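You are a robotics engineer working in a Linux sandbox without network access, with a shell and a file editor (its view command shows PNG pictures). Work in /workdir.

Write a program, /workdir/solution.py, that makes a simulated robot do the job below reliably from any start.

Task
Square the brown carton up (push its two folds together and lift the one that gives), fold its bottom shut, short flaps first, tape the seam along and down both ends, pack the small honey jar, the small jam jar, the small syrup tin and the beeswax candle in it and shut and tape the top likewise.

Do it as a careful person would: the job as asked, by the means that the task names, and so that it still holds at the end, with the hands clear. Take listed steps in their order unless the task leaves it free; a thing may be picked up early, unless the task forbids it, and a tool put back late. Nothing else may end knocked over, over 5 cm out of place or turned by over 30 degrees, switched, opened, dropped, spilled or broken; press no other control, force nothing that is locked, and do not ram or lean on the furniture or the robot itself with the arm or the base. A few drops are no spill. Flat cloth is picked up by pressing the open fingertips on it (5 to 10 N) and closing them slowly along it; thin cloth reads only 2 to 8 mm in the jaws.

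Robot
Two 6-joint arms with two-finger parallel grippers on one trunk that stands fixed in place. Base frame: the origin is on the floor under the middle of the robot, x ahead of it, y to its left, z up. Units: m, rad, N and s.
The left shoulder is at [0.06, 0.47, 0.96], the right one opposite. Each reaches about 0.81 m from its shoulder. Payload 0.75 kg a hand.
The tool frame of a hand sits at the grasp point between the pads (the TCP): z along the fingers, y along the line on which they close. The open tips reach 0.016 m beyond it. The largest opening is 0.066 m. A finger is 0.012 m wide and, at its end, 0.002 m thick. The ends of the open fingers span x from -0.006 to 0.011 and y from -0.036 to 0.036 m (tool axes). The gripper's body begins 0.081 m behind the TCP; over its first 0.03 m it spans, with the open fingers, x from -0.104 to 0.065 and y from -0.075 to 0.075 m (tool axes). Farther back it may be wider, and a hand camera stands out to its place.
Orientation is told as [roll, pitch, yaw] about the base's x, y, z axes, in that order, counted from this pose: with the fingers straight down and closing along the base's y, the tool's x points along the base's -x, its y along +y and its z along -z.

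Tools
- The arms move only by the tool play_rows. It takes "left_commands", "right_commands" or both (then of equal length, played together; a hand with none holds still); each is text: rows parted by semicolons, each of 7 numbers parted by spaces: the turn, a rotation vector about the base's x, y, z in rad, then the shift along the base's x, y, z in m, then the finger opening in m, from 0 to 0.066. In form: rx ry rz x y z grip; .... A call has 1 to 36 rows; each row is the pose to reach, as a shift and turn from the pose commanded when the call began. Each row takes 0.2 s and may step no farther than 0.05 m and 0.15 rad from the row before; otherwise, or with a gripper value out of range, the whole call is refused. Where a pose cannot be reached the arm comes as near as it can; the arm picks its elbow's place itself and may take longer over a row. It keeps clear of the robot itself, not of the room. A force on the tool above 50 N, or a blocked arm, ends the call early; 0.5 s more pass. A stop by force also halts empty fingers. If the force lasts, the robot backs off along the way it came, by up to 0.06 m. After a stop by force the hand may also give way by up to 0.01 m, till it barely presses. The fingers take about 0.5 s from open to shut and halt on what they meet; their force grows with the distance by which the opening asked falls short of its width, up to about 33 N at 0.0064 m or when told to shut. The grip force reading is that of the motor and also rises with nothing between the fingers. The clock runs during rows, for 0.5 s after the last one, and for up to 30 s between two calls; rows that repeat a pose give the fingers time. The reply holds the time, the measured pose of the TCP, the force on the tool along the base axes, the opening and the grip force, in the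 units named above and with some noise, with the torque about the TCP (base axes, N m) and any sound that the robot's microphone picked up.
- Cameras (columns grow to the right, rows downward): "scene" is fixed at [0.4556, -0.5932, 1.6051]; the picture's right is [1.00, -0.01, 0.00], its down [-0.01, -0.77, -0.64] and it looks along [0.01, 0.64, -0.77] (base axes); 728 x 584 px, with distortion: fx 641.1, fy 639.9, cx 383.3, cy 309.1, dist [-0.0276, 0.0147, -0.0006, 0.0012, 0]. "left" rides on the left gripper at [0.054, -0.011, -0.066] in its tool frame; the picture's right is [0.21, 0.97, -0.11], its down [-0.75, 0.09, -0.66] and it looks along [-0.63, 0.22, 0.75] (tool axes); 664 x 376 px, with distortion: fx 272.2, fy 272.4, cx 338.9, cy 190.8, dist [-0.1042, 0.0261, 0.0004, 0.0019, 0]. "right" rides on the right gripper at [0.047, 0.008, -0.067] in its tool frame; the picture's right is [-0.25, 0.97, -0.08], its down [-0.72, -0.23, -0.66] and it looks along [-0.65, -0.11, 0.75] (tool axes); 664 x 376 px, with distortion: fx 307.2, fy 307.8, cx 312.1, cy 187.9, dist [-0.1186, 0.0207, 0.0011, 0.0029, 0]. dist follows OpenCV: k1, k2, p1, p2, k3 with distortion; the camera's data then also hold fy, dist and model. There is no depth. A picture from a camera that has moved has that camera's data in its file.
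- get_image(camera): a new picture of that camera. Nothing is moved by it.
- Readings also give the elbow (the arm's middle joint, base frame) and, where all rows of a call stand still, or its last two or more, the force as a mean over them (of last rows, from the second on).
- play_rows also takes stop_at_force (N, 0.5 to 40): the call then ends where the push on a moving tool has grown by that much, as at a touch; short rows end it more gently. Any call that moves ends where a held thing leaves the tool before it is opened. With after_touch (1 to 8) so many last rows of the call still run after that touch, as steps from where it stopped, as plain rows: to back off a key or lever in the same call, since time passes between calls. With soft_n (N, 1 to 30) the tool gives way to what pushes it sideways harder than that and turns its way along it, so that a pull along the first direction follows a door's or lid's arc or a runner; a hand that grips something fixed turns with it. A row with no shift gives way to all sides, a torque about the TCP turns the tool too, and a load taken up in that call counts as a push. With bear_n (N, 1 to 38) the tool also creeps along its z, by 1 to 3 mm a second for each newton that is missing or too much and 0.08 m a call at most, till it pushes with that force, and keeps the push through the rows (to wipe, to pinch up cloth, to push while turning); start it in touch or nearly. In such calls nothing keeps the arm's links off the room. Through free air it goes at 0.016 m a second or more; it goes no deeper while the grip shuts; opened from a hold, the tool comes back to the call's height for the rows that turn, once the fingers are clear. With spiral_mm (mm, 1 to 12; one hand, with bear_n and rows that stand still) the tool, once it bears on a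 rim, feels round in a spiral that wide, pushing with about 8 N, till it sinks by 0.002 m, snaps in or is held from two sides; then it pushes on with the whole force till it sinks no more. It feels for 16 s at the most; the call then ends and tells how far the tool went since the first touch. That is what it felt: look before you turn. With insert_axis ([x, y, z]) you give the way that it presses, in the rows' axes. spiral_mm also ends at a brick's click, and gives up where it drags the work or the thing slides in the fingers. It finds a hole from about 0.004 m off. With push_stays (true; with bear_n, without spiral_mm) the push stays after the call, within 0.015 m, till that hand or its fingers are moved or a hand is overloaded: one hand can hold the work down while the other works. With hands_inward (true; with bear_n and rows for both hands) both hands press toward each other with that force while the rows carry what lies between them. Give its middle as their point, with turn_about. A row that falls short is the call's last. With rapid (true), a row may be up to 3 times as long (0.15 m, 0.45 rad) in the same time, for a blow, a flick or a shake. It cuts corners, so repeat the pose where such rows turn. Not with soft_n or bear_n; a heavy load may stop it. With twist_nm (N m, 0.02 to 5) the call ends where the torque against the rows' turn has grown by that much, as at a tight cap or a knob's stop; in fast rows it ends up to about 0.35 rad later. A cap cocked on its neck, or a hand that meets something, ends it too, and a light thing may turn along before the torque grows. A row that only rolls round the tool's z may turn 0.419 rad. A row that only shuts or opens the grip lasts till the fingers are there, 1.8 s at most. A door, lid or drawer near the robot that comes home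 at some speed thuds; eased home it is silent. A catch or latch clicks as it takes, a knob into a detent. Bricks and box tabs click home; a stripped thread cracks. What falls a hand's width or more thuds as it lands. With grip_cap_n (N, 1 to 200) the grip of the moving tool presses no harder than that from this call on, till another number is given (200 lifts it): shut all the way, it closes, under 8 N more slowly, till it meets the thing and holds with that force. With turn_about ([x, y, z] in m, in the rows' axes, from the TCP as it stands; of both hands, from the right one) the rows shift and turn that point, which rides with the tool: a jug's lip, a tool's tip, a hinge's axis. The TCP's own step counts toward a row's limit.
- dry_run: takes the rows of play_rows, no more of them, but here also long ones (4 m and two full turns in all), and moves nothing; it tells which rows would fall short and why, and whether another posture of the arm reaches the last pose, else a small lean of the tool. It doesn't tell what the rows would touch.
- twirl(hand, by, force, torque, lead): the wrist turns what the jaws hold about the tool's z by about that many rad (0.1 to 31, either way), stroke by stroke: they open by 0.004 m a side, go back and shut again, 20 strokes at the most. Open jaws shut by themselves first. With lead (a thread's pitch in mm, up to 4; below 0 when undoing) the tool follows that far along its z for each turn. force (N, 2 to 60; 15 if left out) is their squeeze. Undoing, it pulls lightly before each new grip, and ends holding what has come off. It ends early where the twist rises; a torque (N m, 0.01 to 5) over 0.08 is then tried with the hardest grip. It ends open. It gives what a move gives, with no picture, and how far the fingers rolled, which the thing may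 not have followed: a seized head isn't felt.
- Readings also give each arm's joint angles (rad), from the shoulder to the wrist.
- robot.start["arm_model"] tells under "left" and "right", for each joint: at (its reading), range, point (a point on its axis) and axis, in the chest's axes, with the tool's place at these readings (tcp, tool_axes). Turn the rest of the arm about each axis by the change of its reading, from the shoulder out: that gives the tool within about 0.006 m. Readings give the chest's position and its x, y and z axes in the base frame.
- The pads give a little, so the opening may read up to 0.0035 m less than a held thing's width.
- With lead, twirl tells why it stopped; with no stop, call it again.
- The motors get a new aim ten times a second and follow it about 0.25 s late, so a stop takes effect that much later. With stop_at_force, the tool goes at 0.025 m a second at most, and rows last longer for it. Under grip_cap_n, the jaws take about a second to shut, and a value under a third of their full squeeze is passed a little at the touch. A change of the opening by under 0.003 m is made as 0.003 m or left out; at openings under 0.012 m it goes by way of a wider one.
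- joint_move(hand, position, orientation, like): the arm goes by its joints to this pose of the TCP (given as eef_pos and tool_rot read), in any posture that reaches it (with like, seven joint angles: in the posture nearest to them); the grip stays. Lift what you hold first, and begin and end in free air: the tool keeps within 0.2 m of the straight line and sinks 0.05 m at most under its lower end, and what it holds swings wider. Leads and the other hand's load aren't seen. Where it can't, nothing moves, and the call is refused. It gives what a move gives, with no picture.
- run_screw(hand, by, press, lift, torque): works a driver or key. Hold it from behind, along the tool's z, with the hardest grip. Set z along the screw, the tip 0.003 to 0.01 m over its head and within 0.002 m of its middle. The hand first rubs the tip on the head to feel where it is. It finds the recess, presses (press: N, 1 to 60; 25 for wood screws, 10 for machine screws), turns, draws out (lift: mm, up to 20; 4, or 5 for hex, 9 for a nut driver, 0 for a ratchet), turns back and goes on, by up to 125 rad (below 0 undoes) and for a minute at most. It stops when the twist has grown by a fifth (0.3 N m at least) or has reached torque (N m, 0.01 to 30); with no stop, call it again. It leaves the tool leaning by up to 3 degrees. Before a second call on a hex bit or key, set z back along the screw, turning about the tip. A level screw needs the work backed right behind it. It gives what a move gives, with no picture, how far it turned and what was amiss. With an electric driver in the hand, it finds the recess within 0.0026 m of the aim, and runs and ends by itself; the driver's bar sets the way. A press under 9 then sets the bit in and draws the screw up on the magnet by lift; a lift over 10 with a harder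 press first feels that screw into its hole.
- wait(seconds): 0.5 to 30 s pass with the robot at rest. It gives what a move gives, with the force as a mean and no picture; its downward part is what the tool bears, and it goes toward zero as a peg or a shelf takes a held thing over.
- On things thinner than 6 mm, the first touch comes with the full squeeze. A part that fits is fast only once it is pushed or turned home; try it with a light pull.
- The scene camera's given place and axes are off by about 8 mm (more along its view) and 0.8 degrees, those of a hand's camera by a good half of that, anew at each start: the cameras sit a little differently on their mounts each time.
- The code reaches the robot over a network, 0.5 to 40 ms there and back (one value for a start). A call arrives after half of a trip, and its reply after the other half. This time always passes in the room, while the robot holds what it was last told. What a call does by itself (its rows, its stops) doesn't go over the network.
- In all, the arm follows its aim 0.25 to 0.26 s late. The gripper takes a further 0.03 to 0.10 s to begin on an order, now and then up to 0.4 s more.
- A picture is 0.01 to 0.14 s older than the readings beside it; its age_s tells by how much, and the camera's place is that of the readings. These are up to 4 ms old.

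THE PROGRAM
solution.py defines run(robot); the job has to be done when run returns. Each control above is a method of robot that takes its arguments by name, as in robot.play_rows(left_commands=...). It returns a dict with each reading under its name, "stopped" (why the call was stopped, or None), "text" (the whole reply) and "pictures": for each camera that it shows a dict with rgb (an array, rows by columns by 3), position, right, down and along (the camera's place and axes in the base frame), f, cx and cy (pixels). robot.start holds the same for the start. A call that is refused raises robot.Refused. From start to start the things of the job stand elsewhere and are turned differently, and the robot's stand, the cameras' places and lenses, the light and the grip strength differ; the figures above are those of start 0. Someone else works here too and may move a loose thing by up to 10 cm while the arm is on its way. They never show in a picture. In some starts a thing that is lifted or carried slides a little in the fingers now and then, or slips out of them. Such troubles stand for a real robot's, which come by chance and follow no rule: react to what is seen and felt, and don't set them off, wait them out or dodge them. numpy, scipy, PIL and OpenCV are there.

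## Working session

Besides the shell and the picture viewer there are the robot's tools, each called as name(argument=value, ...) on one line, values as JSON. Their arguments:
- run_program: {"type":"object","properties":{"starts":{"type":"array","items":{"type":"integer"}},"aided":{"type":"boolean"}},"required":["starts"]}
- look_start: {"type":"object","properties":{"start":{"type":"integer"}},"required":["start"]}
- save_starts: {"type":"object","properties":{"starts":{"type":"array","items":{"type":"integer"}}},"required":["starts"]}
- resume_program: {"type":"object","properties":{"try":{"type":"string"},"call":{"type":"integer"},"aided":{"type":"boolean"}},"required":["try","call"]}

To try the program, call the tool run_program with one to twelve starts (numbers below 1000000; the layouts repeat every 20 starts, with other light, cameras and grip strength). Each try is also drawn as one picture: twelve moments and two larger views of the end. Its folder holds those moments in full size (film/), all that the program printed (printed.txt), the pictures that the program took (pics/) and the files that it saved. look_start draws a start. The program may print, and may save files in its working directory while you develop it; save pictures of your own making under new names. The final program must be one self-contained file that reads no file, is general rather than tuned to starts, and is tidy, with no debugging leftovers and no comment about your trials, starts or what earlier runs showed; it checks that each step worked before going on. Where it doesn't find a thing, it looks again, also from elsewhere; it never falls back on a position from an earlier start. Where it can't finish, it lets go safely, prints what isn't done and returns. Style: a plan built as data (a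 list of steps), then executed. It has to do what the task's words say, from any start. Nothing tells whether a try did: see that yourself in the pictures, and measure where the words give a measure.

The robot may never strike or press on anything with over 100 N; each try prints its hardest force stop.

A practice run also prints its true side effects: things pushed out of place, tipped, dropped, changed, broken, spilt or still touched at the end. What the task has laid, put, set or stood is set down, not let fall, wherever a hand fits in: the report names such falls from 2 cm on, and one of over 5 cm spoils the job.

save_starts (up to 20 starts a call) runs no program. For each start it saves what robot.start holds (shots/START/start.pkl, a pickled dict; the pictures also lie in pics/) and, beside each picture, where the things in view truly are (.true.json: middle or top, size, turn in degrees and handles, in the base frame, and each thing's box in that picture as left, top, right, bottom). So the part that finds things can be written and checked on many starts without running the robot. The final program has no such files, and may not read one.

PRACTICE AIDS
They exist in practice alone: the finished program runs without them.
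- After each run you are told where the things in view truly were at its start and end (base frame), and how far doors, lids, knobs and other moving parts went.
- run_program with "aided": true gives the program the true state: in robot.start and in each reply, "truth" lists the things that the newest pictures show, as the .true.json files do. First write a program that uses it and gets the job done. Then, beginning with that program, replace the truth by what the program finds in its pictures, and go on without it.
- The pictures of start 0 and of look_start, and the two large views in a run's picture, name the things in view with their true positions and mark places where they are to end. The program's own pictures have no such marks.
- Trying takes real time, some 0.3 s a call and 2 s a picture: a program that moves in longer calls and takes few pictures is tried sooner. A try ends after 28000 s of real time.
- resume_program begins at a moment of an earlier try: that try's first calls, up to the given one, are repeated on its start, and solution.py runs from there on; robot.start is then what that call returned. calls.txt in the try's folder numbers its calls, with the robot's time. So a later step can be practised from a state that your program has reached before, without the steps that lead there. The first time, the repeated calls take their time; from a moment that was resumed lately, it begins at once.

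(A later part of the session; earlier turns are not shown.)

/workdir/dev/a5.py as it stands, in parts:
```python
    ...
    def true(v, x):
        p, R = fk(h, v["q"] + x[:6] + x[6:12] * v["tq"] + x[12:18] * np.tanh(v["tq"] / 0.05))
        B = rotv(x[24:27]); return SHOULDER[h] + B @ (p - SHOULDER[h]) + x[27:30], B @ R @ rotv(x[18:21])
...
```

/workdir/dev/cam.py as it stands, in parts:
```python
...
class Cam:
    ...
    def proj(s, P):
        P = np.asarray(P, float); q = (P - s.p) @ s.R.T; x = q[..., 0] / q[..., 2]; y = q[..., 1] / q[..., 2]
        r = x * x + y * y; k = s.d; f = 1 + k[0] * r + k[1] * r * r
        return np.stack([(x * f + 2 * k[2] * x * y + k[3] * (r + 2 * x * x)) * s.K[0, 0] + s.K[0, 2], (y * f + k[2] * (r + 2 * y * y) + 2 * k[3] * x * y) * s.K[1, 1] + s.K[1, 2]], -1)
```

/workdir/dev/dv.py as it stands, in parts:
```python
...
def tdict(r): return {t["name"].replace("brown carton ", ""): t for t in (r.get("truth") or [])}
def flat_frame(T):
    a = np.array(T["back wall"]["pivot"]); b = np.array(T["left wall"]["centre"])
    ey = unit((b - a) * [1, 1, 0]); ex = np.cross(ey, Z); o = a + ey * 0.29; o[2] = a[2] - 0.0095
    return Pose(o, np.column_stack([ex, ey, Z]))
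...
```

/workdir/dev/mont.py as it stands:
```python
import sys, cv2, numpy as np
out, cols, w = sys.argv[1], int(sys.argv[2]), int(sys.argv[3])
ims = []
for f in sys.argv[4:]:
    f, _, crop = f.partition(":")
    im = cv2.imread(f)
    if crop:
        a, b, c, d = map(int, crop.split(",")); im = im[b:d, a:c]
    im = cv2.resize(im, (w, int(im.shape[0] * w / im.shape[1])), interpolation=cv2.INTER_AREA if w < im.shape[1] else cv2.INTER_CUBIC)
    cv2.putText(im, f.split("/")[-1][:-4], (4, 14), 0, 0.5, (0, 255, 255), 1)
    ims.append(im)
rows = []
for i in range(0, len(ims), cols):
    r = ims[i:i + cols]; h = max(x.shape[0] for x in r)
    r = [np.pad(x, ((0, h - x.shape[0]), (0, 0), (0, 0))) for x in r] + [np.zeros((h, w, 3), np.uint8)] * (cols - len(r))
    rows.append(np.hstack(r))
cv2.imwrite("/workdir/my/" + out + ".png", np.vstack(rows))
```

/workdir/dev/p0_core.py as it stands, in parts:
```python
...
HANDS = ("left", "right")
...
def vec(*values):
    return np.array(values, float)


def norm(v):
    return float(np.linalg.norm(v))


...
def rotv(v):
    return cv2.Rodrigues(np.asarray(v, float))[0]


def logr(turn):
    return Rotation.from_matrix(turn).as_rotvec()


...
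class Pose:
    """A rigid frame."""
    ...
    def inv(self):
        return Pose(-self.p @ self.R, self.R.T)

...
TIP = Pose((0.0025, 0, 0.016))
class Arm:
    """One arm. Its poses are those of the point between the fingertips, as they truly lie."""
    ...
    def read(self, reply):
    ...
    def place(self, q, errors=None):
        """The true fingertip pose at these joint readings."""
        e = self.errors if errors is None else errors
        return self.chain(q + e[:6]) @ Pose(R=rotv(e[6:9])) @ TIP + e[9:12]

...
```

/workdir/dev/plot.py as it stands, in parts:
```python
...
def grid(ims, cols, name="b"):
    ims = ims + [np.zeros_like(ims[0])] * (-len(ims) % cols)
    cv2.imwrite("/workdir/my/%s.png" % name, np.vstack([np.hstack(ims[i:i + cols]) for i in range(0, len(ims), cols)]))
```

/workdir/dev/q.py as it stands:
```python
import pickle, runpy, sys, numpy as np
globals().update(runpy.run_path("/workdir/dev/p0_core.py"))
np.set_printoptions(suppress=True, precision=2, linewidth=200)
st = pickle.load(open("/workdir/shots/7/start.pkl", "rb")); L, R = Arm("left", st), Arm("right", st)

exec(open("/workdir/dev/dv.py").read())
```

```bash
cd /workdir/dev; cat a5.py; echo -----; cat e12.py; echo -----; cat e15.py; echo ----; cat e19.py; echo; echo ----; cat gun.py; echo ---; cat e20.py
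```

```text
exec(open("a4.py").read().split("out = []")[0])
import sys
S += seg((-.13, -.053, .012), (-.055, -.053, .012), 10)[::1] + seg((.055, -.053, .012), (.13, -.053, .012), 10)
P = o + np.array([s[0] for s in S]) @ F.T; N = np.cross(np.array([s[1] for s in S]), -Z) @ F.T
def torque(h, q):
    def U(q):
        p, R = fk(h, q); B = rotv(Y * (q[1] + q[2]))[2, 2]; e = math.cos(q[1] + CRANK) * UPPER
        return 9.81 * (0.8 * e * 0.7 + 0.75 * (e + 0.13 * B) + 0.72 * (p + R @ vec(-0.02, 0, -0.11))[2])
    return np.array([-(U(q + d * 1e-4) - U(q)) / 1e-4 for d in np.eye(6)])
def obs(v, D, rng):
    I, m, dark = v["I"], v["m"], v["dark"]
    a = D.proj(P); t = D.proj(P + np.cross(N, Z) * 1e-3) - a; n = np.c_[t[:, 1], -t[:, 0]]; n /= np.linalg.norm(n, axis=1)[:, None]; n *= np.sign(((D.proj(P + N * 1e-3) - a) * n).sum(1))[:, None]
    k = np.arange(-rng, rng + .1, .25); q = a[:, None] + n[:, None] * k[:, None]
    G = mc(I, (q - n[:, None]).transpose(2, 0, 1)[::-1], order=1) - mc(I, (q + n[:, None]).transpose(2, 0, 1)[::-1], order=1)
    j = G.argmax(1); z = q[np.arange(len(j)), j]
    ok = (G.max(1) > 12) & (mc(dark, z.T[::-1], order=0, cval=1) == 0) & (mc(m, (z - 4 * n).T[::-1], order=0) > 0) & (z > 4).all(1) & (z < [659, 371]).all(1) & (((P - D.p) @ D.R[2]) > 0.55 * np.linalg.norm(P - D.p, axis=1))
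    return P[ok], z[ok], n[ok]
for h in HANDS:
    V = []
    for e in L:
        if e["cam"] != h: continue
        C = Cam(e["pic"]); I = cv2.GaussianBlur(C.rgb.astype(np.float32), (0, 0), 0.8); r = e["read"]
        gb = (I[..., 1] - I[..., 2]) / (I.sum(2) + 20); m = ((gb > 0.052) & (gb < 0.16) & (I[..., 1] > 110) & (I[..., 1] > 0.76 * I[..., 0])).astype(np.float32)
        dark = cv2.dilate(((I[..., 0] - I[..., 2] < 18) & (I.max(2) < 125)).astype(np.uint8), np.ones((7, 7)))
        p = np.array(r[h + "_eef_pos"]); R = Rot.from_euler("xyz", r[h + "_tool_rot"]).as_matrix() @ DOWN; q = ik(h, p, R, joints(h, r))
        V.append(dict(C=C, I=I[..., 1].copy(), m=m, dark=dark, p=p, R=R, q=q, tq=torque(h, q)))
    def true(v, x):
        p, R = fk(h, v["q"] + x[:6] + x[6:12] * v["tq"] + x[12:18] * np.tanh(v["tq"] / 0.05))
        B = rotv(x[24:27]); return SHOULDER[h] + B @ (p - SHOULDER[h]) + x[27:30], B @ R @ rotv(x[18:21])
    def cam(v, x):
        p, R = true(v, x); D = copy.copy(v["C"]); M = R @ v["R"].T; D.p = p + M @ (D.p - v["p"]) + R @ x[21:24]; D.R = D.R @ M.T; return D
    x = np.zeros(30); x[18:21] = np.radians([1.5, -2, -5] if h == "left" else [-4, 1.6, -3]); 
    def solve(x, sig):
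        f = lambda x: np.concatenate([((cam(v, x).proj(ob[0]) - ob[1]) * ob[2]).sum(1) for v, ob in zip(V, O)] + [x / sig])
        r = least_squares(f, x * (sig > 1e-5), loss="cauchy", x_scale=sig); return r.x, r
    full = np.r_[[.05] * 6, [.02] * 6, [.01] * 6, [.1] * 3, [.005] * 3, [.02] * 3, [.02] * 3]
    for rng in (20, 12, 8, 4, 3):
        O = [obs(v, cam(v, x), rng) for v in V]; x, r = solve(x, full)
    for name, keep in dict(full=range(30), tool=[*range(18, 24), 27, 28, 29], tooljo=[*range(6), *range(18, 24)], jo=[*range(6), 21, 22, 23], tooljoflex=[*range(12), *range(18, 24)], tooljoplay=[*range(6), *range(12, 24)]).items():
        sig = np.full(30, 1e-7); sig[list(keep)] = full[list(keep)]; y, r = solve(x, sig)
        d = np.array([true(v, y)[0] - v["p"] for v in V]) * 1000
        print(h, name, len(r.fun), "cost %.0f" % r.cost, "jo", np.degrees(y[:6]).round(1), "flex", np.degrees(y[7:12]).round(1), "play", np.degrees(y[13:18]).round(1), "tool", np.degrees(y[18:21]).round(1), (y[21:24] * 1000).round(0), "base", np.degrees(y[24:27]).round(1), (y[27:] * 1000).round(0), "d", d.mean(0).round(0), d.std(0).round(1))
-----
def lower(p, A, w=OPEN):
    return Pose(p, A) @ Pose((0, np.sign(A[2, 1]) * w / 2, 0))
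def run(robot):
    b = Dev(robot); L, R = b.arms; F = b.F; T = tdict(robot.start)
    b.swing(L, Pose((0.35, 0.3, 1.0), aim(-20, 10))); b.swing(R, Pose((0.35, -0.3, 1.0), aim(20, 10)))
    b.shift_item(L, T["small jam jar"], (0.5, 0.45)); b.shift_item(L, T["small honey jar"], (0.38, 0.45))
    b.shift_item(R, T["beeswax candle"], (0.66, -0.36))
    P = lambda x, y, z, A: F @ Pose((x, y, z), A)
    LO = lambda x, y, z, A: F @ lower((x, y, z), A)
    AL = aim(-90, 42, -90); AR = aim(90, 58, 90); HL = aim(-90, 90, -90); HR = aim(90, 90, 90)
    b.move({L: [(P(0, 0.15, 0.10, AL), 0.0)], R: [(LO(0, -0.31, 0.10, AR), OPEN)]}, by_joints=True); b.mark("parked")
    b.move({L: [P(0, 0.13, 0.02, AL), P(0, 0.13, 0.002, AL)], R: [LO(0, -0.298, 0.02, AR), LO(0, -0.298, 0.004, AR)]}); b.say("dn")
    b.move({R: [LO(0, -0.265, 0.005, AR)]}, step=0.007); b.say("push")
    arc = lambda a, r, t=58: LO(0, -0.110 - r * math.cos(rad(a)), 0.002 + r * math.sin(rad(a)), aim(90, t, 90))
    for leg in ([(10, .155), (20, .156), (30, .157), (45, .157)], [(60, .157), (75, .157), (94, .157)]):
        b.move({R: [arc(*a) for a in leg]}, step=0.015); b.say("a%d" % leg[-1][0], [R])
    b.mark("sq")
    b.move({L: [P(0, 0.155, 0.04, AL), (P(0, 0.27, 0.108, HL), OPEN)]})
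    b.move({R: [arc(105, .157), arc(113, .158), arc(124, .160), arc(133, .161)]}, step=0.012); b.say("over", [R])
    b.move({R: [arc(126, .172), arc(113, .182), arc(100, .193), arc(95, .215)]}, step=0.012); b.say("back", [R])
    b.move({R: [(P(0, -0.24, 0.22, HR), 0.0), P(0, -0.26, 0.11, HR)], L: [P(0, 0.14, 0.095, HL)]}); b.say("off", []); b.mark("off")
    b.move({R: [P(0, -0.24, 0.095, HR), P(0, -0.17, 0.095, HR), P(0, -0.115, 0.102, HR)]}, step=0.015); b.say("right")
    b.move({R: [OPEN] * 2}); b.say("open", [])
    def hands(z, turn=0, gap=0.226, shear=0):
        C = P(0, 0.012, z, spin(Y, turn))
        return {L: C @ Pose((0, gap / 2, 0.01 + shear), HL), R: C @ Pose((0, -gap / 2, 0.017 - shear), HR)}
    def go(*states, **k):
        H = [hands(*s) for s in states]; b.move({a: [h[a] for h in H] for a in b.arms}, **k)
    go((0.085,)); b.say("clamp")
    go((0.19,), *[(0.19, t) for t in range(10, 91, 10)]); b.say("turned", [])
    go((0.135, 90)); b.say("down"); b.mark("down")
    go((0.135, 90, 0.29)); b.say("free", []); b.mark("free")
-----
def run(robot):
    b = Dev(robot); L, R = b.arms
    C, u = standing(b); b.F = C
    def tip(C, arm, a, rho=0.055, off=0.003):
        s = arm.side
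        return C @ Pose((0, s * (0.12 - rho * math.sin(rad(a)) + off * math.cos(rad(a))), 0.0465 + rho * math.cos(rad(a)) + off * math.sin(rad(a))), aim(-90 * s, np.interp(a, [0, 90, 120, 150], [80, 30, 26, 23]), 0))
    def go(C, A, **k): b.move({arm: [tip(C, arm, a) for a in A] for arm in b.arms}, **k)
    b.move({arm: [tip(C, arm, 60) + Z * 0.1] for arm in b.arms}, by_joints=True)
    go(C, (70, 90, 120))
    D = Pose((0.42, -0.03, C.p[2]), spin(Z, 30))
    b.move({arm: [tip(C.blend(D, i / 6), arm, 120) for i in range(1, 7)] for arm in b.arms}, step=0.012); b.say("turn")
    go(D, (135, 150)); b.say("150"); go(D, (120, 90, 80))
    b.move({a: [a.goal + Z * 0.09] for a in b.arms}); b.say("up", []); b.mark("short")
    C, u = standing(b); print(C.p, heading(C.R[:, 1]))
    if heading(C.R[:, 1]) < 100: C = D
    b.F = C
    def side(arm, a, rho=0.06, off=0.003):
        s = arm.side; A = aim(-90, 35, 0) if s > 0 else aim(0, 25, 0)
        return C @ Pose((s * (0.085 - rho * math.sin(rad(a)) + off * math.cos(rad(a))) - 0.033 * (s > 0), s * 0.0, 0.0505 + rho * math.cos(rad(a)) + off * math.sin(rad(a))), A)
    b.move({a: [side(a, -20) + Z * 0.05, side(a, -20)] for a in b.arms}); b.say("ready"); b.pic("scene", "left")
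    for A in ((-5, 10), (20, 30), (45,), (60,)):
        ok = b.move({arm: [side(arm, a) for a in A] for arm in b.arms}, step=0.006); b.say("s%d" % A[-1])
        if not ok: break
    C0 = C; D = Pose((0.42, -0.01, C.p[2]), spin(Z, 55)); paths = {L: [], R: []}
    for i in range(1, 7):
        C = C0.blend(D, i / 6)
        for arm in b.arms: paths[arm].append(side(arm, 60))
    b.move(paths, step=0.01); b.F = C; b.say("turn")
    b.move({arm: [side(arm, a) for a in (75, 90, 98)] for arm in b.arms}, step=0.006); b.say("shut")
    b.pic("scene", "left"); b.mark("long")
----
def run(robot):
    b = Dev(robot); L, R = b.arms
    C = Pose((0.4125, -0.03, 0.877), spin(Z, 30)); b.F = C
    def side(C, arm, a, rho=0.07, off=0.005):
        s = arm.side; A = aim(-65, 38, 0) if s > 0 else aim(65, 38, 0)
        return Pose(C @ (s * (0.087 - rho * math.sin(rad(a)) + off * math.cos(rad(a))), 0, 0.0505 + rho * math.cos(rad(a)) + off * math.sin(rad(a))), A)
    b.move({a: [(side(C, a, -20) + Z * 0.035, 0.0), side(C, a, -20)] for a in b.arms})
    b.move({arm: [side(C, arm, a) for a in (-5, 10, 20, 30, 45, 60)] for arm in b.arms}, step=0.006); b.say("s60")
    D = Pose((0.42, -0.07, C.p[2]), spin(Z, 42))
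    b.move({arm: [side(C.blend(D, i / 6), arm, 60) for i in range(1, 7)] for arm in b.arms}, step=0.01); b.F = C = D
    b.move({arm: [side(C, arm, a) for a in (75, 90, 100)] for arm in b.arms}, step=0.006)
    b.move({arm: [side(C, arm, a) for a in (75, 50, 30)] + [side(C, arm, 30) + Z * 0.04] for arm in b.arms}); b.say("rel", [])
    t = tdict(b.reply)["brown carton"]; C = Pose(t["centre"], spin(Z, t["yaw"] + 90)) @ Pose((0.087, 0, 0.0525)); b.F = C; print(C.p, t["yaw"]); C = b.F = C if t["yaw"] > -59 else D + Z * 0.0525
    held = grab(b, 0, -0.048); R.load = (4.4, TIP @ (held @ vec(0.02, 0, 0))); b.move({R: [R.goal + Z * 0.1]}); gunsay(b, "up")
    G = lambda y, z, lean, x=-0.010: C @ Pose((x, y, z), nose(90, lean)) @ Pose(-ROLLER) @ held.inv()
    H = lambda y, z: C @ Pose((0, y, z), aim(-90, 45, 0))
    b.move({L: [(H(0.02, 0.09), OPEN)]}, by_joints=True); b.move({L: [H(0.02, 0.05), (H(0.02, 0.035), 0.05), (H(0.02, 0.015), 0.04), H(0.02, -0.014)]}, step=0.008); b.say("hold", [L])
    b.swing(R, G(-0.2, 0.02, -30, -0.05), vec(0, 0, 1.6, 0, -1, 0)); b.move({R: [G(-0.16, -0.055, -30)]}); gunsay(b, "near"); b.mark("near")
    b.move({R: [G(-0.122, -0.055, -30)]}, step=0.006); gunsay(b, "touch")
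    b.move({R: [G(-0.122, 0.0, -30)]}, step=0.006); gunsay(b, "edge"); b.pic("left")
    b.move({R: [G(-0.118, 0.002, -10), G(-0.11, 0.002, 0), G(-0.04, 0.002, 0)]}, step=0.006); gunsay(b, "top"); b.pic("scene", "left"); b.mark("top")
    b.move({R: [G(-0.04, 0.06, 0)]}); gunsay(b, "lift");  b.pic("left")
    b.move({R: [G(-0.25, 0.08, 0, -0.1)]}); gunsay(b, "away"); b.pic("scene", "left")

----
ROLLER = vec(0.1415, -0.0505, 0)
def grab(b, tilt=10, at=-0.062):
    L, R = b.arms
    b.move({R: [(Pose((0.45, -0.45, 0.95), aim(-30, 0)), OPEN)]}, by_joints=True); b.pic("right"); b.move({R: [OPEN]})
    g = tdict(b.reply).get("red tape gun", dict(centre=[0.522, -0.478, 0.77], yaw=-63)); G = Pose(g["centre"], spin(Z, g["yaw"]))
    H = Pose((at, -0.0168 - 0.004, 0), aim(0, tilt, 180)) @ TIP
    b.move({R: [(G @ H + Z * 0.07, 0.05)]}, by_joints=True); b.move({R: [G @ H + Z * 0.058]})
    b.move({R: [R.goal + Z * -0.058]}); b.move({R: [0.0] * 4}); print("width", R.width)
    held = R.pose.inv() @ G
    b.keep["held"] = (held.p, held.R); b.keep["G"] = (G.p, G.R)
    b.move({R: [R.goal + Z * 0.15]}, step=0.02)
    return held
def gunsay(b, tag):
    R = b.right; G = R.pose @ Pose(*b.keep["held"]); g = tdict(b.reply).get("red tape gun")
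    s = ""
    if g: s = "slip c%s h%s" % (ints(G.inv() @ g["centre"] * 1000), ints((G.inv() @ g["handles"][0] - vec(-.094, -.0168, 0)) * 1000) if "handles" in g else "")
    print(tag, "roller", ints(b.F.inv() @ (G @ ROLLER) * 1000), "e", ints((G @ ROLLER - R.goal @ Pose(*b.keep["held"]) @ ROLLER) @ b.F.R * 1000), "F", ints(R.force @ b.F.R), s, " ".join(w for w in angles(b.reply, b.F).split() if w[:2] not in ("lb", "rb", "lw", "rw", "t9")))
def nose(travel, lean):
    """gun axes: nose down, going along the azimuth travel, handle leading by lean"""
    return spin(Z, travel) @ spin(Y, lean) @ np.column_stack([-Z, -X, Y])
def regrip(b):
    """correct held by the truth (translation only)"""
    R = b.right; held = Pose(*b.keep["held"]); g = tdict(b.reply).get("red tape gun")
    G = R.pose @ held; dc = G.inv() @ g["centre"]; dh = G.inv() @ g["handles"][0] - vec(-.094, -.0168, 0)
    if norm(dc) > 0.04: return held
    w = np.cross(X, (dc - dh)) / 0.094
    held = held @ Pose(dc, rotv(w)); b.keep["held"] = (held.p, held.R); print("regrip", ints(dc * 1000), ints(np.degrees(w)))
    return held
---
def run(robot):
    b = Dev(robot); L, R = b.arms
    C = b.F; held = Pose(*b.keep["held"]); R.load = (4.4, TIP @ (held @ vec(0.02, 0, 0)))
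    def sl():
        G = R.pose @ held; g = tdict(b.reply).get("red tape gun"); print(g and ints(G.inv() @ g["centre"] * 1000), end=" ")
    b.move({R: [0.0] * 20}); sl()
    q = vec(0.1, -0.05, 1.85, 0, 0.3, -0.5); q0 = R.q_sent
    for i in range(1, 6): b.move({R: [R.place(q0 + (q - q0) * i / 5)]}, by_joints=True, step=0.02, turn=0.08); sl()
    q[4] = -0.3; b.swing(R, R.place(q), q); gunsay(b, "flip")
    G = lambda y, z, lean, x=-0.004: C @ Pose((x, y, z), nose(90, lean)) @ Pose(-ROLLER) @ held.inv()
    H = lambda y, z: C @ Pose((0.003, y, z), aim(-90, 45, 0))
    b.move({L: [(H(0.02, 0.09), OPEN)]}, by_joints=True); b.move({L: [H(0.02, 0.05), (H(0.02, 0.035), 0.05), (H(0.02, 0.015), 0.04), H(0.02, -0.014)]}, step=0.008)
    b.move({R: [G(-0.18, 0.02, -30)]}, by_joints=True); b.move({R: [G(-0.16, -0.055, -30)]}); gunsay(b, "near"); b.mark("near")
    b.move({R: [G(-0.126, -0.055, -30)]}, step=0.006); gunsay(b, "touch")
    b.move({R: [G(-0.126, 0.0, -30)]}, step=0.006); b.pic("left")
    b.move({R: [G(-0.120, 0.002, -10), G(-0.11, 0.002, 0), G(-0.04, 0.002, 0)]}, step=0.006); gunsay(b, "top"); b.pic("scene", "left"); b.mark("top")
    b.move({R: [G(-0.04, 0.06, 0)]}); b.pic("left")
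    b.move({R: [G(-0.28, 0.06, 0, -0.05)]}); b.pic("scene", "left")
```

```bash
cd /workdir; ls runs/049_*; ls runs/052_start100; diff <(cat dev/p0_core.py dev/dv.py dev/gun.py) runs/049_*/solution.py | grep '^>' | cut -c3-
```

```text
calls.txt
film
film.png
pics
printed.txt
solution.py
state.pkl
calls.txt
film
film.png
log.pkl
pics
printed.txt
solution.py
def run(robot):
    b = Dev(robot); L, R = b.arms
    C = b.F; held = regrip(b); roller = held @ ROLLER; ey = C.R[:, 1]
    b.say("carton", [])
    G = lambda y, z, lean, x=0.0: C @ Pose((x, y, z), nose(90, lean)) @ Pose(-ROLLER) @ held.inv()
    P = lambda y, z, lean, f: R.pressing(G(y, z, lean), f, roller)
    H = lambda y, z: C @ Pose((0.003, y, z), aim(-90, 45, 0))
    K = lambda y, z, x=0.02: C @ Pose((x, y, z), aim(-125, 55, 0))
    b.move({L: [L.pressing(H(0.02, 0.004), -Z * 22)]}, step=0.01); b.say("hold", [L])
    b.move({R: [G(-0.15, -0.045, -35)]})
    for f in (2, 4, 6, 8, 10, 12):
        b.move({R: [P(-0.136, -0.045, -35, ey * f)]}, step=0.01); gunsay(b, "f%d" % f)
        if "heard" in b.reply["text"]: break
    b.move({R: [P(-0.136, -0.012, -35, ey * (f + 1))]}, step=0.005); gunsay(b, "up")
    b.move({R: [G(-0.145, -0.005, -35), G(-0.135, 0.025, -20), G(-0.112, 0.025, 0), P(-0.112, 0.012, 0, -Z * 9)]}, step=0.01); gunsay(b, "top")
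    b.move({R: [P(-0.04, 0.012, 0, -Z * 9)]}, step=0.008); gunsay(b, "top"); b.pic("scene", "left")
    b.move({L: [H(0.02, 0.004), H(0.03, 0.04), C @ Pose((0.15, 0.1, 0.06), aim(-120, 50, 0))]}); b.say("free", [])
    b.move({R: [P(0.03, 0.012, 20, -Z * 9), P(0.112, 0.012, 50, -Z * 9)]}, step=0.008); gunsay(b, "top"); b.pic("scene", "left")
    b.move({R: [G(0.112, 0.025, 50), G(0.135, 0.022, 60), G(0.148, 0.0, 65), G(0.145, -0.015, 65)]}, step=0.01); gunsay(b, "over")
    b.move({L: [(K(0.0, 0.04, 0.15), 0.0), K(0.0, 0.03), K(0, 0.004), L.pressing(K(0, 0.004), -Z * 22)]}); b.say("hold", [L])
    for f in (2, 4, 6, 8, 10, 12):
        b.move({R: [P(0.136, -0.015, 65, -ey * f)]}, step=0.01); gunsay(b, "f%d" % f)
        if "heard" in b.reply["text"]: break
    b.move({R: [P(0.136, -0.05, 65, -ey * (f + 1))]}, step=0.005); gunsay(b, "down"); b.mark("down")
    b.move({R: [G(0.16, -0.05, 60), G(0.17, -0.04, 30)]}, step=0.01); gunsay(b, "cut")
    b.move({R: [G(0.17, 0.06, 30, -0.02)]}, step=0.01); gunsay(b, "cut")
    b.move({L: [K(0, 0.004), K(0.0, 0.04), K(0.0, 0.04, 0.15)]})
    b.move({R: [G(0.0, 0.08, 0, -0.08)]}, step=0.02); gunsay(b, "cut")
    b.move({L: [C @ Pose((0.15, 0.22, 0.04), aim(-130, 60, 0)), (C @ Pose((0.12, 0.24, -0.02), aim(-130, 60, 0)), OPEN)]}); b.pic("scene", "left")
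```

```bash
cd /workdir; python3 - <<'E'
import pickle,json
L=pickle.load(open('runs/052_start100/log.pkl','rb'))
for t in L[0]['truth']: print({k:v for k,v in t.items()})
E
python3 dev/mont.py a 4 400 $(for i in 100 101 102 103 104 105 106 107; do ls runs/052_start$i/pics/*scene*.png | sed -n 3p; done); ls runs/052_start100/pics | head -50 | tr '\n' ' '
```

```text
{'name': 'small honey jar', 'centre': [0.403, 0.283, 0.775], 'size': [0.052, 0.052, 0.068], 'yaw': 103.0, 'tilt': 0, 'foot_top_z': [0.741, 0.809]}
{'name': 'brown carton inside', 'top': [0.412, 0.074, 0.829], 'size': [0.228, 0.158], 'yaw': -80.0}
{'name': 'small jam jar', 'centre': [0.425, -0.256, 0.772], 'size': [0.052, 0.052, 0.062], 'yaw': 124.0, 'tilt': 0, 'foot_top_z': [0.741, 0.803]}
{'name': 'small syrup tin', 'centre': [0.517, 0.371, 0.776], 'size': [0.052, 0.036, 0.071], 'yaw': 4.0, 'tilt': 0, 'foot_top_z': [0.741, 0.812]}
{'name': 'beeswax candle', 'centre': [0.571, -0.24, 0.769], 'size': [0.046, 0.046, 0.056], 'yaw': -100.0, 'tilt': 0, 'foot_top_z': [0.741, 0.797]}
{'name': 'brown carton right bottom flap', 'centre': [0.402, -0.136, 0.746], 'handles': [[0.363, -0.115, 0.745]], 'moves': 'turns', 'axis': [-0.17, 0.99, -0.03], 'pivot': [0.445, -0.129, 0.746], 'now': -0.0, 'shut_open': [90.0, 0.0]}
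{'name': 'brown carton left bottom flap', 'centre': [0.362, 0.101, 0.75], 'handles': [[0.332, 0.068, 0.751]], 'moves': 'turns', 'axis': [0.17, -0.99, 0.03], 'pivot': [0.404, 0.108, 0.75], 'now': 0.0, 'shut_open': [90.0, 0.0]}
{'name': 'brown carton back bottom flap', 'centre': [0.392, -0.102, 0.753], 'handles': [[0.364, -0.146, 0.753]], 'moves': 'turns', 'axis': [0.17, -0.99, 0.0], 'pivot': [0.435, -0.095, 0.753], 'now': 0.0, 'shut_open': [90.0, 0.0]}
000_left.json 000_left.png 000_right.json 000_right.png 000_scene.json 000_scene.png 003_scene.json 003_scene.png 006_left.json 006_left.png 007_right.json 007_right.png 009_left.json 009_left.png 010_right.json 010_right.png 012_left.json 012_left.png 013_right.json 013_right.png 016_left.json 016_left.png 017_right.json 017_right.png 019_left.json 019_left.png 020_right.json 020_right.png 023_left.json 023_left.png 024_right.json 024_right.png 026_left.json 026_left.png 027_right.json 027_right.png 030_scene.json 030_scene.png 033_left.json 033_left.png 034_right.json 034_right.png 036_left.json 036_left.png 037_right.json 037_right.png 039_left.json 039_left.png 040_right.json 040_right.png 
```

View /workdir/my/a.png

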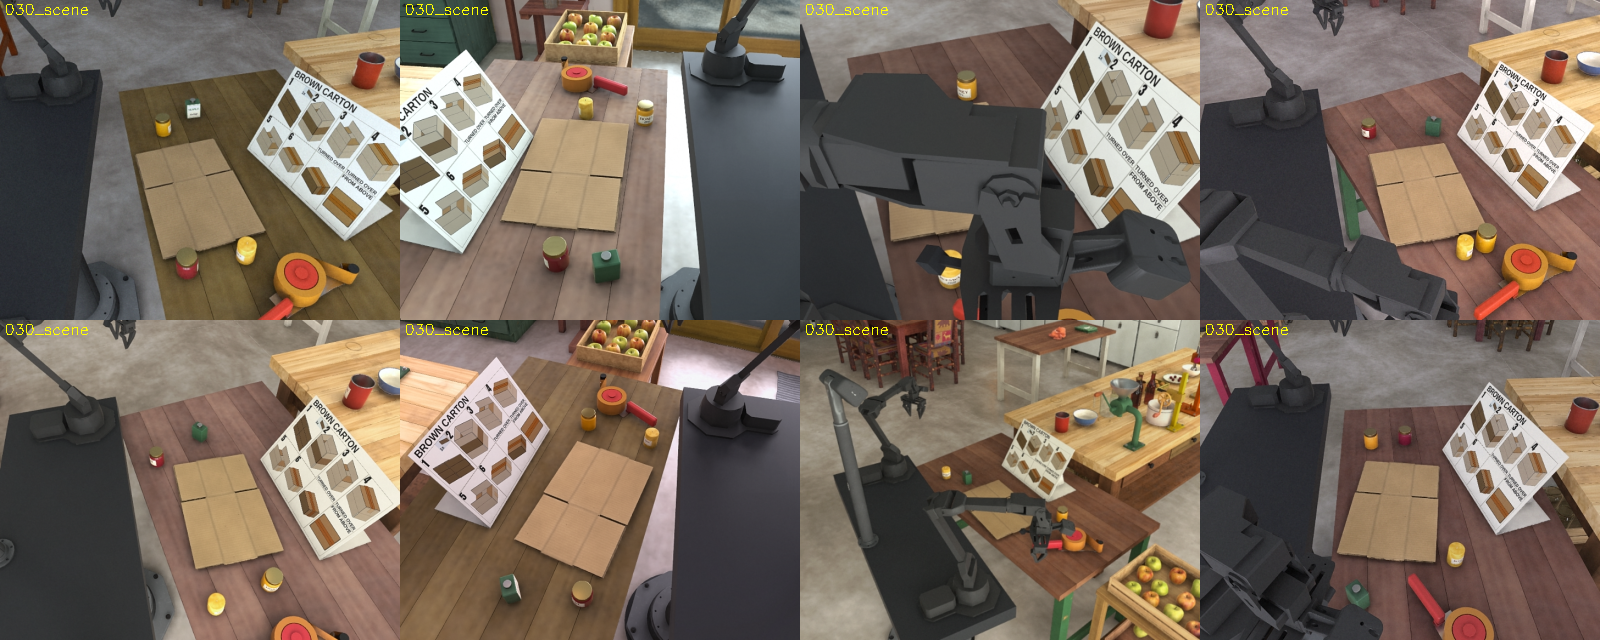

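```bash
cd /workdir; python3 dev/mont.py a 2 664 runs/052_start101/pics/{006_left,009_left,012_left,016_left,007_right,010_right}.png
```

```text
(no output)
```

View /workdir/my/a.png

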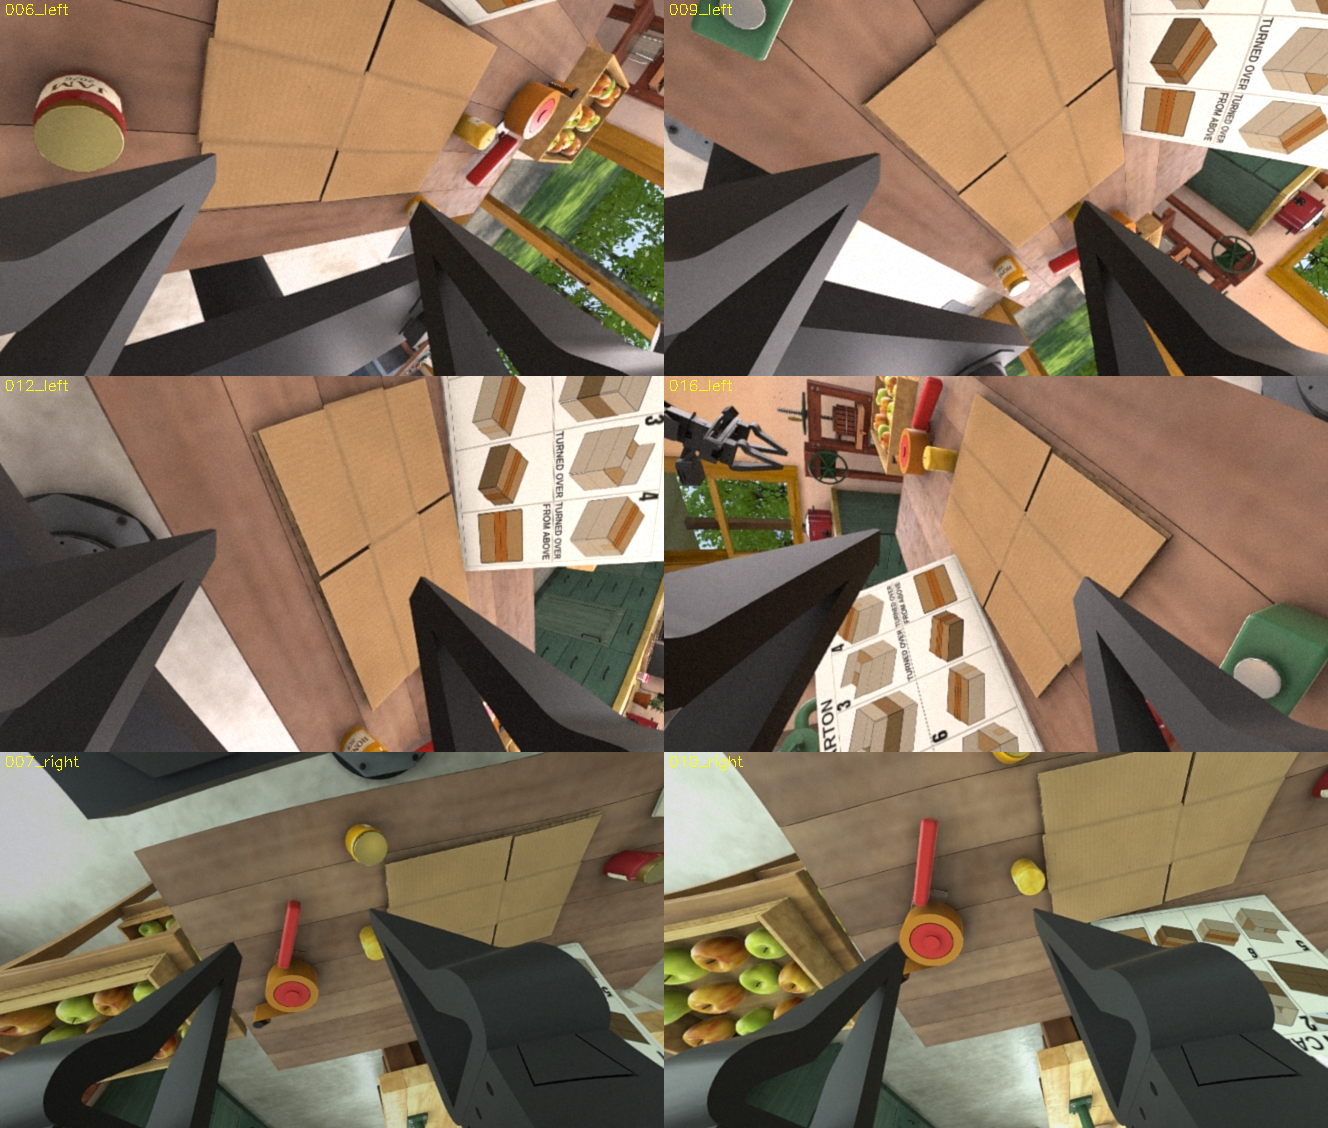

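```bash
cd /workdir/dev; cat > b1.py <<'E'
exec(open("q.py").read()); from cam import Cam
def load(n):
    Lg = pickle.load(open(f"/workdir/runs/052_start{n}/log.pkl", "rb")); T = {}
    for e in Lg: T.update(tdict(e))
    return Lg, T
def samp(e, P):
    C = Cam(e["pic"]); u = C.proj(P); z = (P - C.p) @ C.R[2] / np.linalg.norm(P - C.p, axis=1); h, w = C.rgb.shape[:2]
    ok = (z > 0.6) & (u > 3).all(1) & (u < [w - 3, h - 3]).all(1); u = u[ok].astype(int)
    return cv2.blur(C.rgb.astype(np.float32), (5, 5))[u[:, 1], u[:, 0]]
def st_(c):
    c = c + 4; f = np.c_[np.log(c[:, 0] / c[:, 1]), np.log(c[:, 1] / c[:, 2]), np.log(c[:, 1] / 128)] * 100
    m = np.median(f, 0); s = np.median(np.abs(f - m), 0) * 1.5
    return "%3d/%d %3d/%d %4d/%-2d" % tuple(np.c_[m, s].ravel())
if __name__ != "x":
  for n in range(100, 110):
    Lg, T = load(n); F = flat_frame(T)
    g = np.mgrid[-.08:.08:9j, -.23:.06:9j].reshape(2, -1).T; PC = F @ np.c_[g, np.full(len(g), .01)]
    g = np.mgrid[-.1:.1:9j, .17:.25:5j].reshape(2, -1).T; g = np.r_[g, g * [1, -1] - [0, .17]]; PT = F @ np.c_[g, np.zeros(len(g))]
    for cam in ("scene", "left", "right"):
        E = [e for e in Lg if e["cam"] == cam][:14]
        s = "%d %s  C %s  T %s" % (n, cam[0], st_(np.vstack([samp(e, PC) for e in E])), st_(np.vstack([samp(e, PT) for e in E])))
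        if cam != "scene":
            fs = []
            for e in E:
                a = Arm(cam, e["read"]); fs.append(samp(e, a.reading @ np.array([[0.003, sy * 0.042, z] for sy in (-1, 1) for z in (-.02, -.03, -.04)])))
            s += "  F " + st_(np.vstack(fs))
        print(s)
E
python3 b1.py
```

```text
100 s  C  14/0  27/0    4/2   T  17/1  47/3  -49/20
100 l  C  21/0  37/0   23/5   T  22/1  39/16  -12/42  F   4/3   8/1 -104/20
100 r  C  26/0  30/1    6/5   T  27/3  46/7  -42/26  F  10/5   3/5  -87/47
101 s  C  14/0  25/0   25/2   T  15/1  11/1   -3/14
101 l  C  27/0  35/1   16/5   T  29/5  19/5  -17/31  F   7/3   2/4  -76/44
101 r  C  14/0  40/1    5/6   T  16/2  24/2  -19/15  F  -2/8  14/13  -55/60
102 s  C  -1/1   0/2  -62/28  T   0/3   1/4  -70/18
102 l  C  23/0  28/0   17/5   T  29/5  12/3  -44/21  F  10/7   6/9  -69/58
102 r  C  22/0  26/0   12/6   T  31/4   8/4  -49/21  F   5/3  -4/4  -75/38
103 s  C  20/0  27/1   21/4   T  32/2  10/2  -35/22
103 l  C  30/0  26/0   16/6   T  36/8   7/4  -23/33  F  16/10   7/8  -39/69
103 r  C  21/0  29/0   17/7   T  30/4  12/2  -32/16  F   5/3   3/3  -83/30
104 s  C  18/0  34/0   19/2   T  25/1  12/2  -18/15
104 l  C  25/0  31/0   15/6   T  26/4   8/8  -11/39  F  10/2   0/4 -102/53
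104 r  C  11/0  25/0   10/6   T  17/4   0/2  -35/21  F  -4/2  -8/3  -85/44
105 s  C  23/0  27/0   15/2   T  24/1  33/1  -36/17
105 l  C  16/0  30/0   22/6   T  15/3  31/8  -31/26  F   2/3   0/1  -77/40
105 r  C  11/0  30/1   20/6   T  12/1  36/4  -36/19  F  -3/2  -5/2  -89/34
106 s  C  16/13  29/16  -38/54  T  35/3  30/3  -62/19
106 l  C  23/0  40/0   22/9   T  36/10  27/8  -44/34  F   7/5   8/5  -76/68
106 r  C  12/0  31/0   16/6   T  28/4  20/3  -44/21  F  -2/7   2/6  -73/38
107 s  C  18/0  27/0    6/2   T  32/1   7/1  -60/16
107 l  C  24/0  32/0   18/6   T  34/13   8/4  -46/32  F   9/5   3/7  -74/47
107 r  C  12/0  30/1   17/7   T  25/2   6/3  -45/22  F  -6/1  -7/2  -81/46
108 s  C  11/0  37/0   11/1   T  17/0  24/2  -36/12
108 l  C  18/0  29/0   13/6   T  23/4  16/5  -34/29  F   2/2  -5/3  -97/32
108 r  C  15/0  29/1   17/11  T  20/2  17/2  -31/19  F   1/3   0/5  -79/47
109 s  C  21/0  32/0   11/2   T  20/14  23/19  -41/42
109 l  C  21/0  26/0   17/6   T  17/14  17/10  -27/44  F   3/3   0/3 -112/30
109 r  C  16/0  25/0   22/7   T  21/2  19/3  -18/18  F  -2/3  -1/4  -54/47
```

```bash
cd /workdir/dev; cat > b2.py <<'E'
exec(open("q.py").read()); import json, glob, collections
A = collections.defaultdict(list)
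for n in range(20):
    T = {}
    for f in glob.glob(f"/workdir/shots/{n}/pics/*.true.json"): T.update(tdict(dict(truth=json.load(open(f))["things"])))
    if "back wall" not in T or "left wall" not in T: continue
    F = flat_frame(T); tz = np.mean([t["foot_top_z"][0] for k, t in T.items() if "small" in k or "candle" in k])
    A["table"].append([0, 0, tz - F.p[2]])
    for k, t in T.items():
        if "pivot" in t: A[k + " c"].append(F.inv() @ np.array(t["centre"])); A[k + " p"].append(F.inv() @ np.array(t["pivot"]))
        if k in ("brown carton",) or "small" in k or "candle" in k or "gun" in k: A[k + " size"].append(t["size"])
for k, v in sorted(A.items()): print(k, len(v), (np.mean(v, 0) * 1000).round(1), (np.std(v, 0) * 1000).round(1))
e = pickle.load(open("/workdir/runs/052_start100/log.pkl", "rb"))
print({k: v for k, v in e[1]["pic"].items() if k != "rgb"})
for x in e[1:15:2]:
    a = Arm("left", x["read"]); p = x["pic"]; M = a.reading.inv() @ Pose(p["position"], np.array([p["right"], p["down"], p["along"]]).T); print(M.p * 1000, np.degrees(logr(M.R)))
E
python3 b2.py
```

```text
back bottom flap c 20 [ -93.8 -170.1   11.4] [0.3 0.3 0.3]
back bottom flap p 20 [ -50.6 -170.    11.4] [0.4 0.4 0.3]
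back top flap c 18 [  93.8 -170.    11.4] [0.4 0.4 0.2]
back top flap p 18 [  50.6 -170.    11.4] [0.3 0.3 0.2]
back wall c 20 [   0.1 -169.9   11.4] [0.4 0.3 0.3]
back wall p 20 [   0.  -290.     9.5] [0. 0. 0.]
beeswax candle size 20 [44.7 44.7 57.9] [1.1 1.1 1.2]
brown carton size 16 [240. 101.   4.] [0. 0. 0.]
front bottom flap c 20 [-93.9  -0.    1.6] [0.4 0.3 0.3]
front bottom flap p 20 [-50.6  -0.1   1.6] [0.4 0.4 0.3]
front top flap c 19 [93.8 -0.   1.6] [0.4 0.4 0.3]
front top flap p 19 [50.6  0.   1.6] [0.5 0.4 0.3]
left bottom flap c 20 [-90.1  35.1   8.5] [0.4 0.4 0. ]
left bottom flap p 20 [-46.9  35.    8.5] [0.5 0.4 0. ]
left top flap c 20 [89.8 35.1  8.5] [0.3 0.4 0. ]
left top flap p 20 [46.6 35.1  8.5] [0.4 0.4 0. ]
left wall c 20 [ 0.  35.   8.5] [0.  0.3 0. ]
left wall p 20 [ -0.1 -49.9   9.8] [0.4 0.3 0.5]
red tape gun size 4 [307. 125.  58.] [0. 0. 0.]
right bottom flap c 9 [ -90.  -205.2    4.6] [0.4 0.3 0.3]
right bottom flap p 9 [ -46.8 -205.2    4.6] [0.4 0.4 0.3]
right top flap c 4 [  90.  -204.8    4.7] [0.3 0.2 0.4]
right top flap p 4 [  46.6 -205.2    4.7] [0.3 0.1 0.4]
right wall c 7 [   0.1 -205.3    4.6] [0.5 0.4 0.3]
right wall p 7 [  -0.1 -120.     3.2] [0.4 0.3 0.5]
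small honey jar size 20 [52. 52. 68.] [0. 0. 0.]
small jam jar size 20 [52. 52. 62.] [0. 0. 0.]
small syrup tin size 20 [52. 36. 71.] [0. 0. 0.]
table 20 [ 0.   0.  -0.1] [0.  0.  0.5]
{'position': array([0.57, 0.2 , 1.  ]), 'right': array([ 0.16, -0.86,  0.48]), 'down': array([-0.8 ,  0.17,  0.58]), 'along': array([-0.58, -0.48, -0.66]), 'f': 233.1, 'cx': 326.8, 'cy': 191.2, 'fy': 232.9, 'dist': array([-0.07,  0.02,  0.  ,  0.  ,  0.  ]), 'model': 'radial', 'age_s': 0.093}
[ 46.97 -16.48 -64.86] [-29.29 -25.98  77.54]
[ 47.14 -16.62 -65.09] [-29.32 -25.99  77.6 ]
[ 47.24 -16.6  -65.21] [-29.26 -25.93  77.58]
[ 47.24 -16.48 -64.95] [-29.28 -25.94  77.61]
[ 47.2  -16.68 -65.23] [-29.31 -25.96  77.6 ]
[ 46.89 -16.95 -64.94] [-29.34 -25.94  77.58]
[ 47.16 -16.74 -65.29] [-29.3  -26.03  77.54]
```

```bash
cd /workdir/dev; cat > p1_sight.py <<'E'


# ---------------------------------------------------------------- cameras

CARD_TONE = vec(0.19, 0.31, 0.15)


class Camera:
    """A camera, and what is learnt about it: how it truly sits and in what tone it shows the card."""

    def __init__(self, name, arm=None):
        self.name, self.arm = name, arm
        self.errors = np.zeros(6)
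        self.cast = np.zeros(3)


class View:
    """One picture. Its tones are the logs of red over green, of green over blue and of the brightness."""

    def __init__(self, camera, picture):
        self.camera = camera
        u, _, v = np.linalg.svd(np.column_stack([picture["right"], picture["down"], picture["along"]]))
        self.mount = Pose(picture["position"], u @ v)
        if camera.arm:
            self.mount, self.q = camera.arm.reading.inv() @ self.mount, camera.arm.q
        self.focus = vec(picture["f"], picture.get("fy", picture["f"]))
        self.centre = vec(picture["cx"], picture["cy"])
        self.lens = np.array(picture.get("dist", np.zeros(5)), float)
        self.rgb = np.asarray(picture["rgb"])
        red, green, blue = cv2.split(np.log(cv2.GaussianBlur(self.rgb.astype(np.float32), (0, 0), 0.8) + 4))
        self.tone = np.dstack([red - green, green - blue, green - math.log(128)])
        self.size = vec(*self.rgb.shape[1::-1])

    @property
    def pose(self):
        arm, errors = self.camera.arm, self.camera.errors
        holder = arm.place(self.q) @ TIP.inv() if arm else Pose()
        return holder @ self.mount @ Pose(errors[:3], rotv(errors[3:]))

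    def project(self, points, pose=None):
        """Pixels of the points; far outside the picture for those beside or behind the camera."""
        local = (pose or self.pose).inv() @ points
        ahead = local[..., 2] > 0.4 * np.linalg.norm(local, axis=-1)
        x, y = np.moveaxis(local[..., :2] / np.where(ahead, local[..., 2], 1.0)[..., None], -1, 0)
        k1, k2, p1, p2, k3 = self.lens
        r = x * x + y * y
        swell = 1 + r * (k1 + r * (k2 + r * k3))
        bent = np.stack([x * swell + 2 * p1 * x * y + p2 * (r + 2 * x * x),
                         y * swell + 2 * p2 * x * y + p1 * (r + 2 * y * y)], -1)
        return np.where(ahead[..., None], bent * self.focus + self.centre, -1e4)

    def holds(self, pixels):
        return np.all((pixels > 2) & (pixels < self.size - 3), axis=-1)

    def tones(self, pixels):
        """The tones at the pixels, without the camera's cast."""
        x, y = np.moveaxis(np.clip(pixels, 0, self.size - 1.001), -1, 0)
        i, j = y.astype(int), x.astype(int)
        a, b, tone = (y - i)[..., None], (x - j)[..., None], self.tone
        return ((1 - a) * ((1 - b) * tone[i, j] + b * tone[i, j + 1])
                + a * ((1 - b) * tone[i + 1, j] + b * tone[i + 1, j + 1]) - self.camera.cast)
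E
cat > v.py <<'E'
exec(open("/workdir/dev/p0_core.py").read()); exec(open("/workdir/dev/p1_sight.py").read()); exec(open("/workdir/dev/dv.py").read())
import pickle, sys, time, glob; from plot import grid
np.set_printoptions(suppress=True, precision=2, linewidth=200)
def load(n, run="052"):
    Lg = pickle.load(open(f"/workdir/runs/{run}_start{n}/log.pkl", "rb")); T = {}
    arms = {h: Arm(h, Lg[0]["read"]) for h in HANDS}; cams = {h: Camera(h, arms.get(h)) for h in ("scene", *HANDS)}; V = []
    for e in Lg:
        T.update(tdict(e))
        for a in arms.values(): a.read(e["read"])
        V.append(View(cams[e["cam"]], e["pic"])); V[-1].truth = tdict(e)
    return arms, cams, V, T
def draw(v, P=(), col=(0, 255, 0), im=None, s=1, px=False):
    if im is None: im = cv2.resize(v.rgb[..., ::-1], None, fx=s, fy=s, interpolation=cv2.INTER_CUBIC)
    if len(P):
        for u in (P if px else v.project(np.reshape(P, (-1, 3)))):
            if v.holds(u): cv2.circle(im, tuple((((u + .5) * s - .5) * 16).astype(int)), 16, col, -1, cv2.LINE_AA, 4)
    return im
E
cat > b3.py <<'E'
exec(open("v.py").read())
out = []
for n in (100, 101, 103):
    arms, cams, V, T = load(n); F = flat_frame(T)
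    for i, p in ((7, (0.1, 0.12, 0.005)), (23, (-0.1, -0.29, 0.01)), (25, (0.1, -0.29, 0.01)), (5, (-0.135, -0.05, 0.01))):
        v = V[i]; u = np.clip(v.project(F @ p), (66, 50), v.size - (67, 51)).astype(int)
        out.append(cv2.resize(v.rgb[u[1] - 50:u[1] + 50, u[0] - 66:u[0] + 66, ::-1], None, fx=3, fy=3, interpolation=cv2.INTER_CUBIC))
grid(out, 4)
E
python3 b3.py
```

```text
(no output)
```

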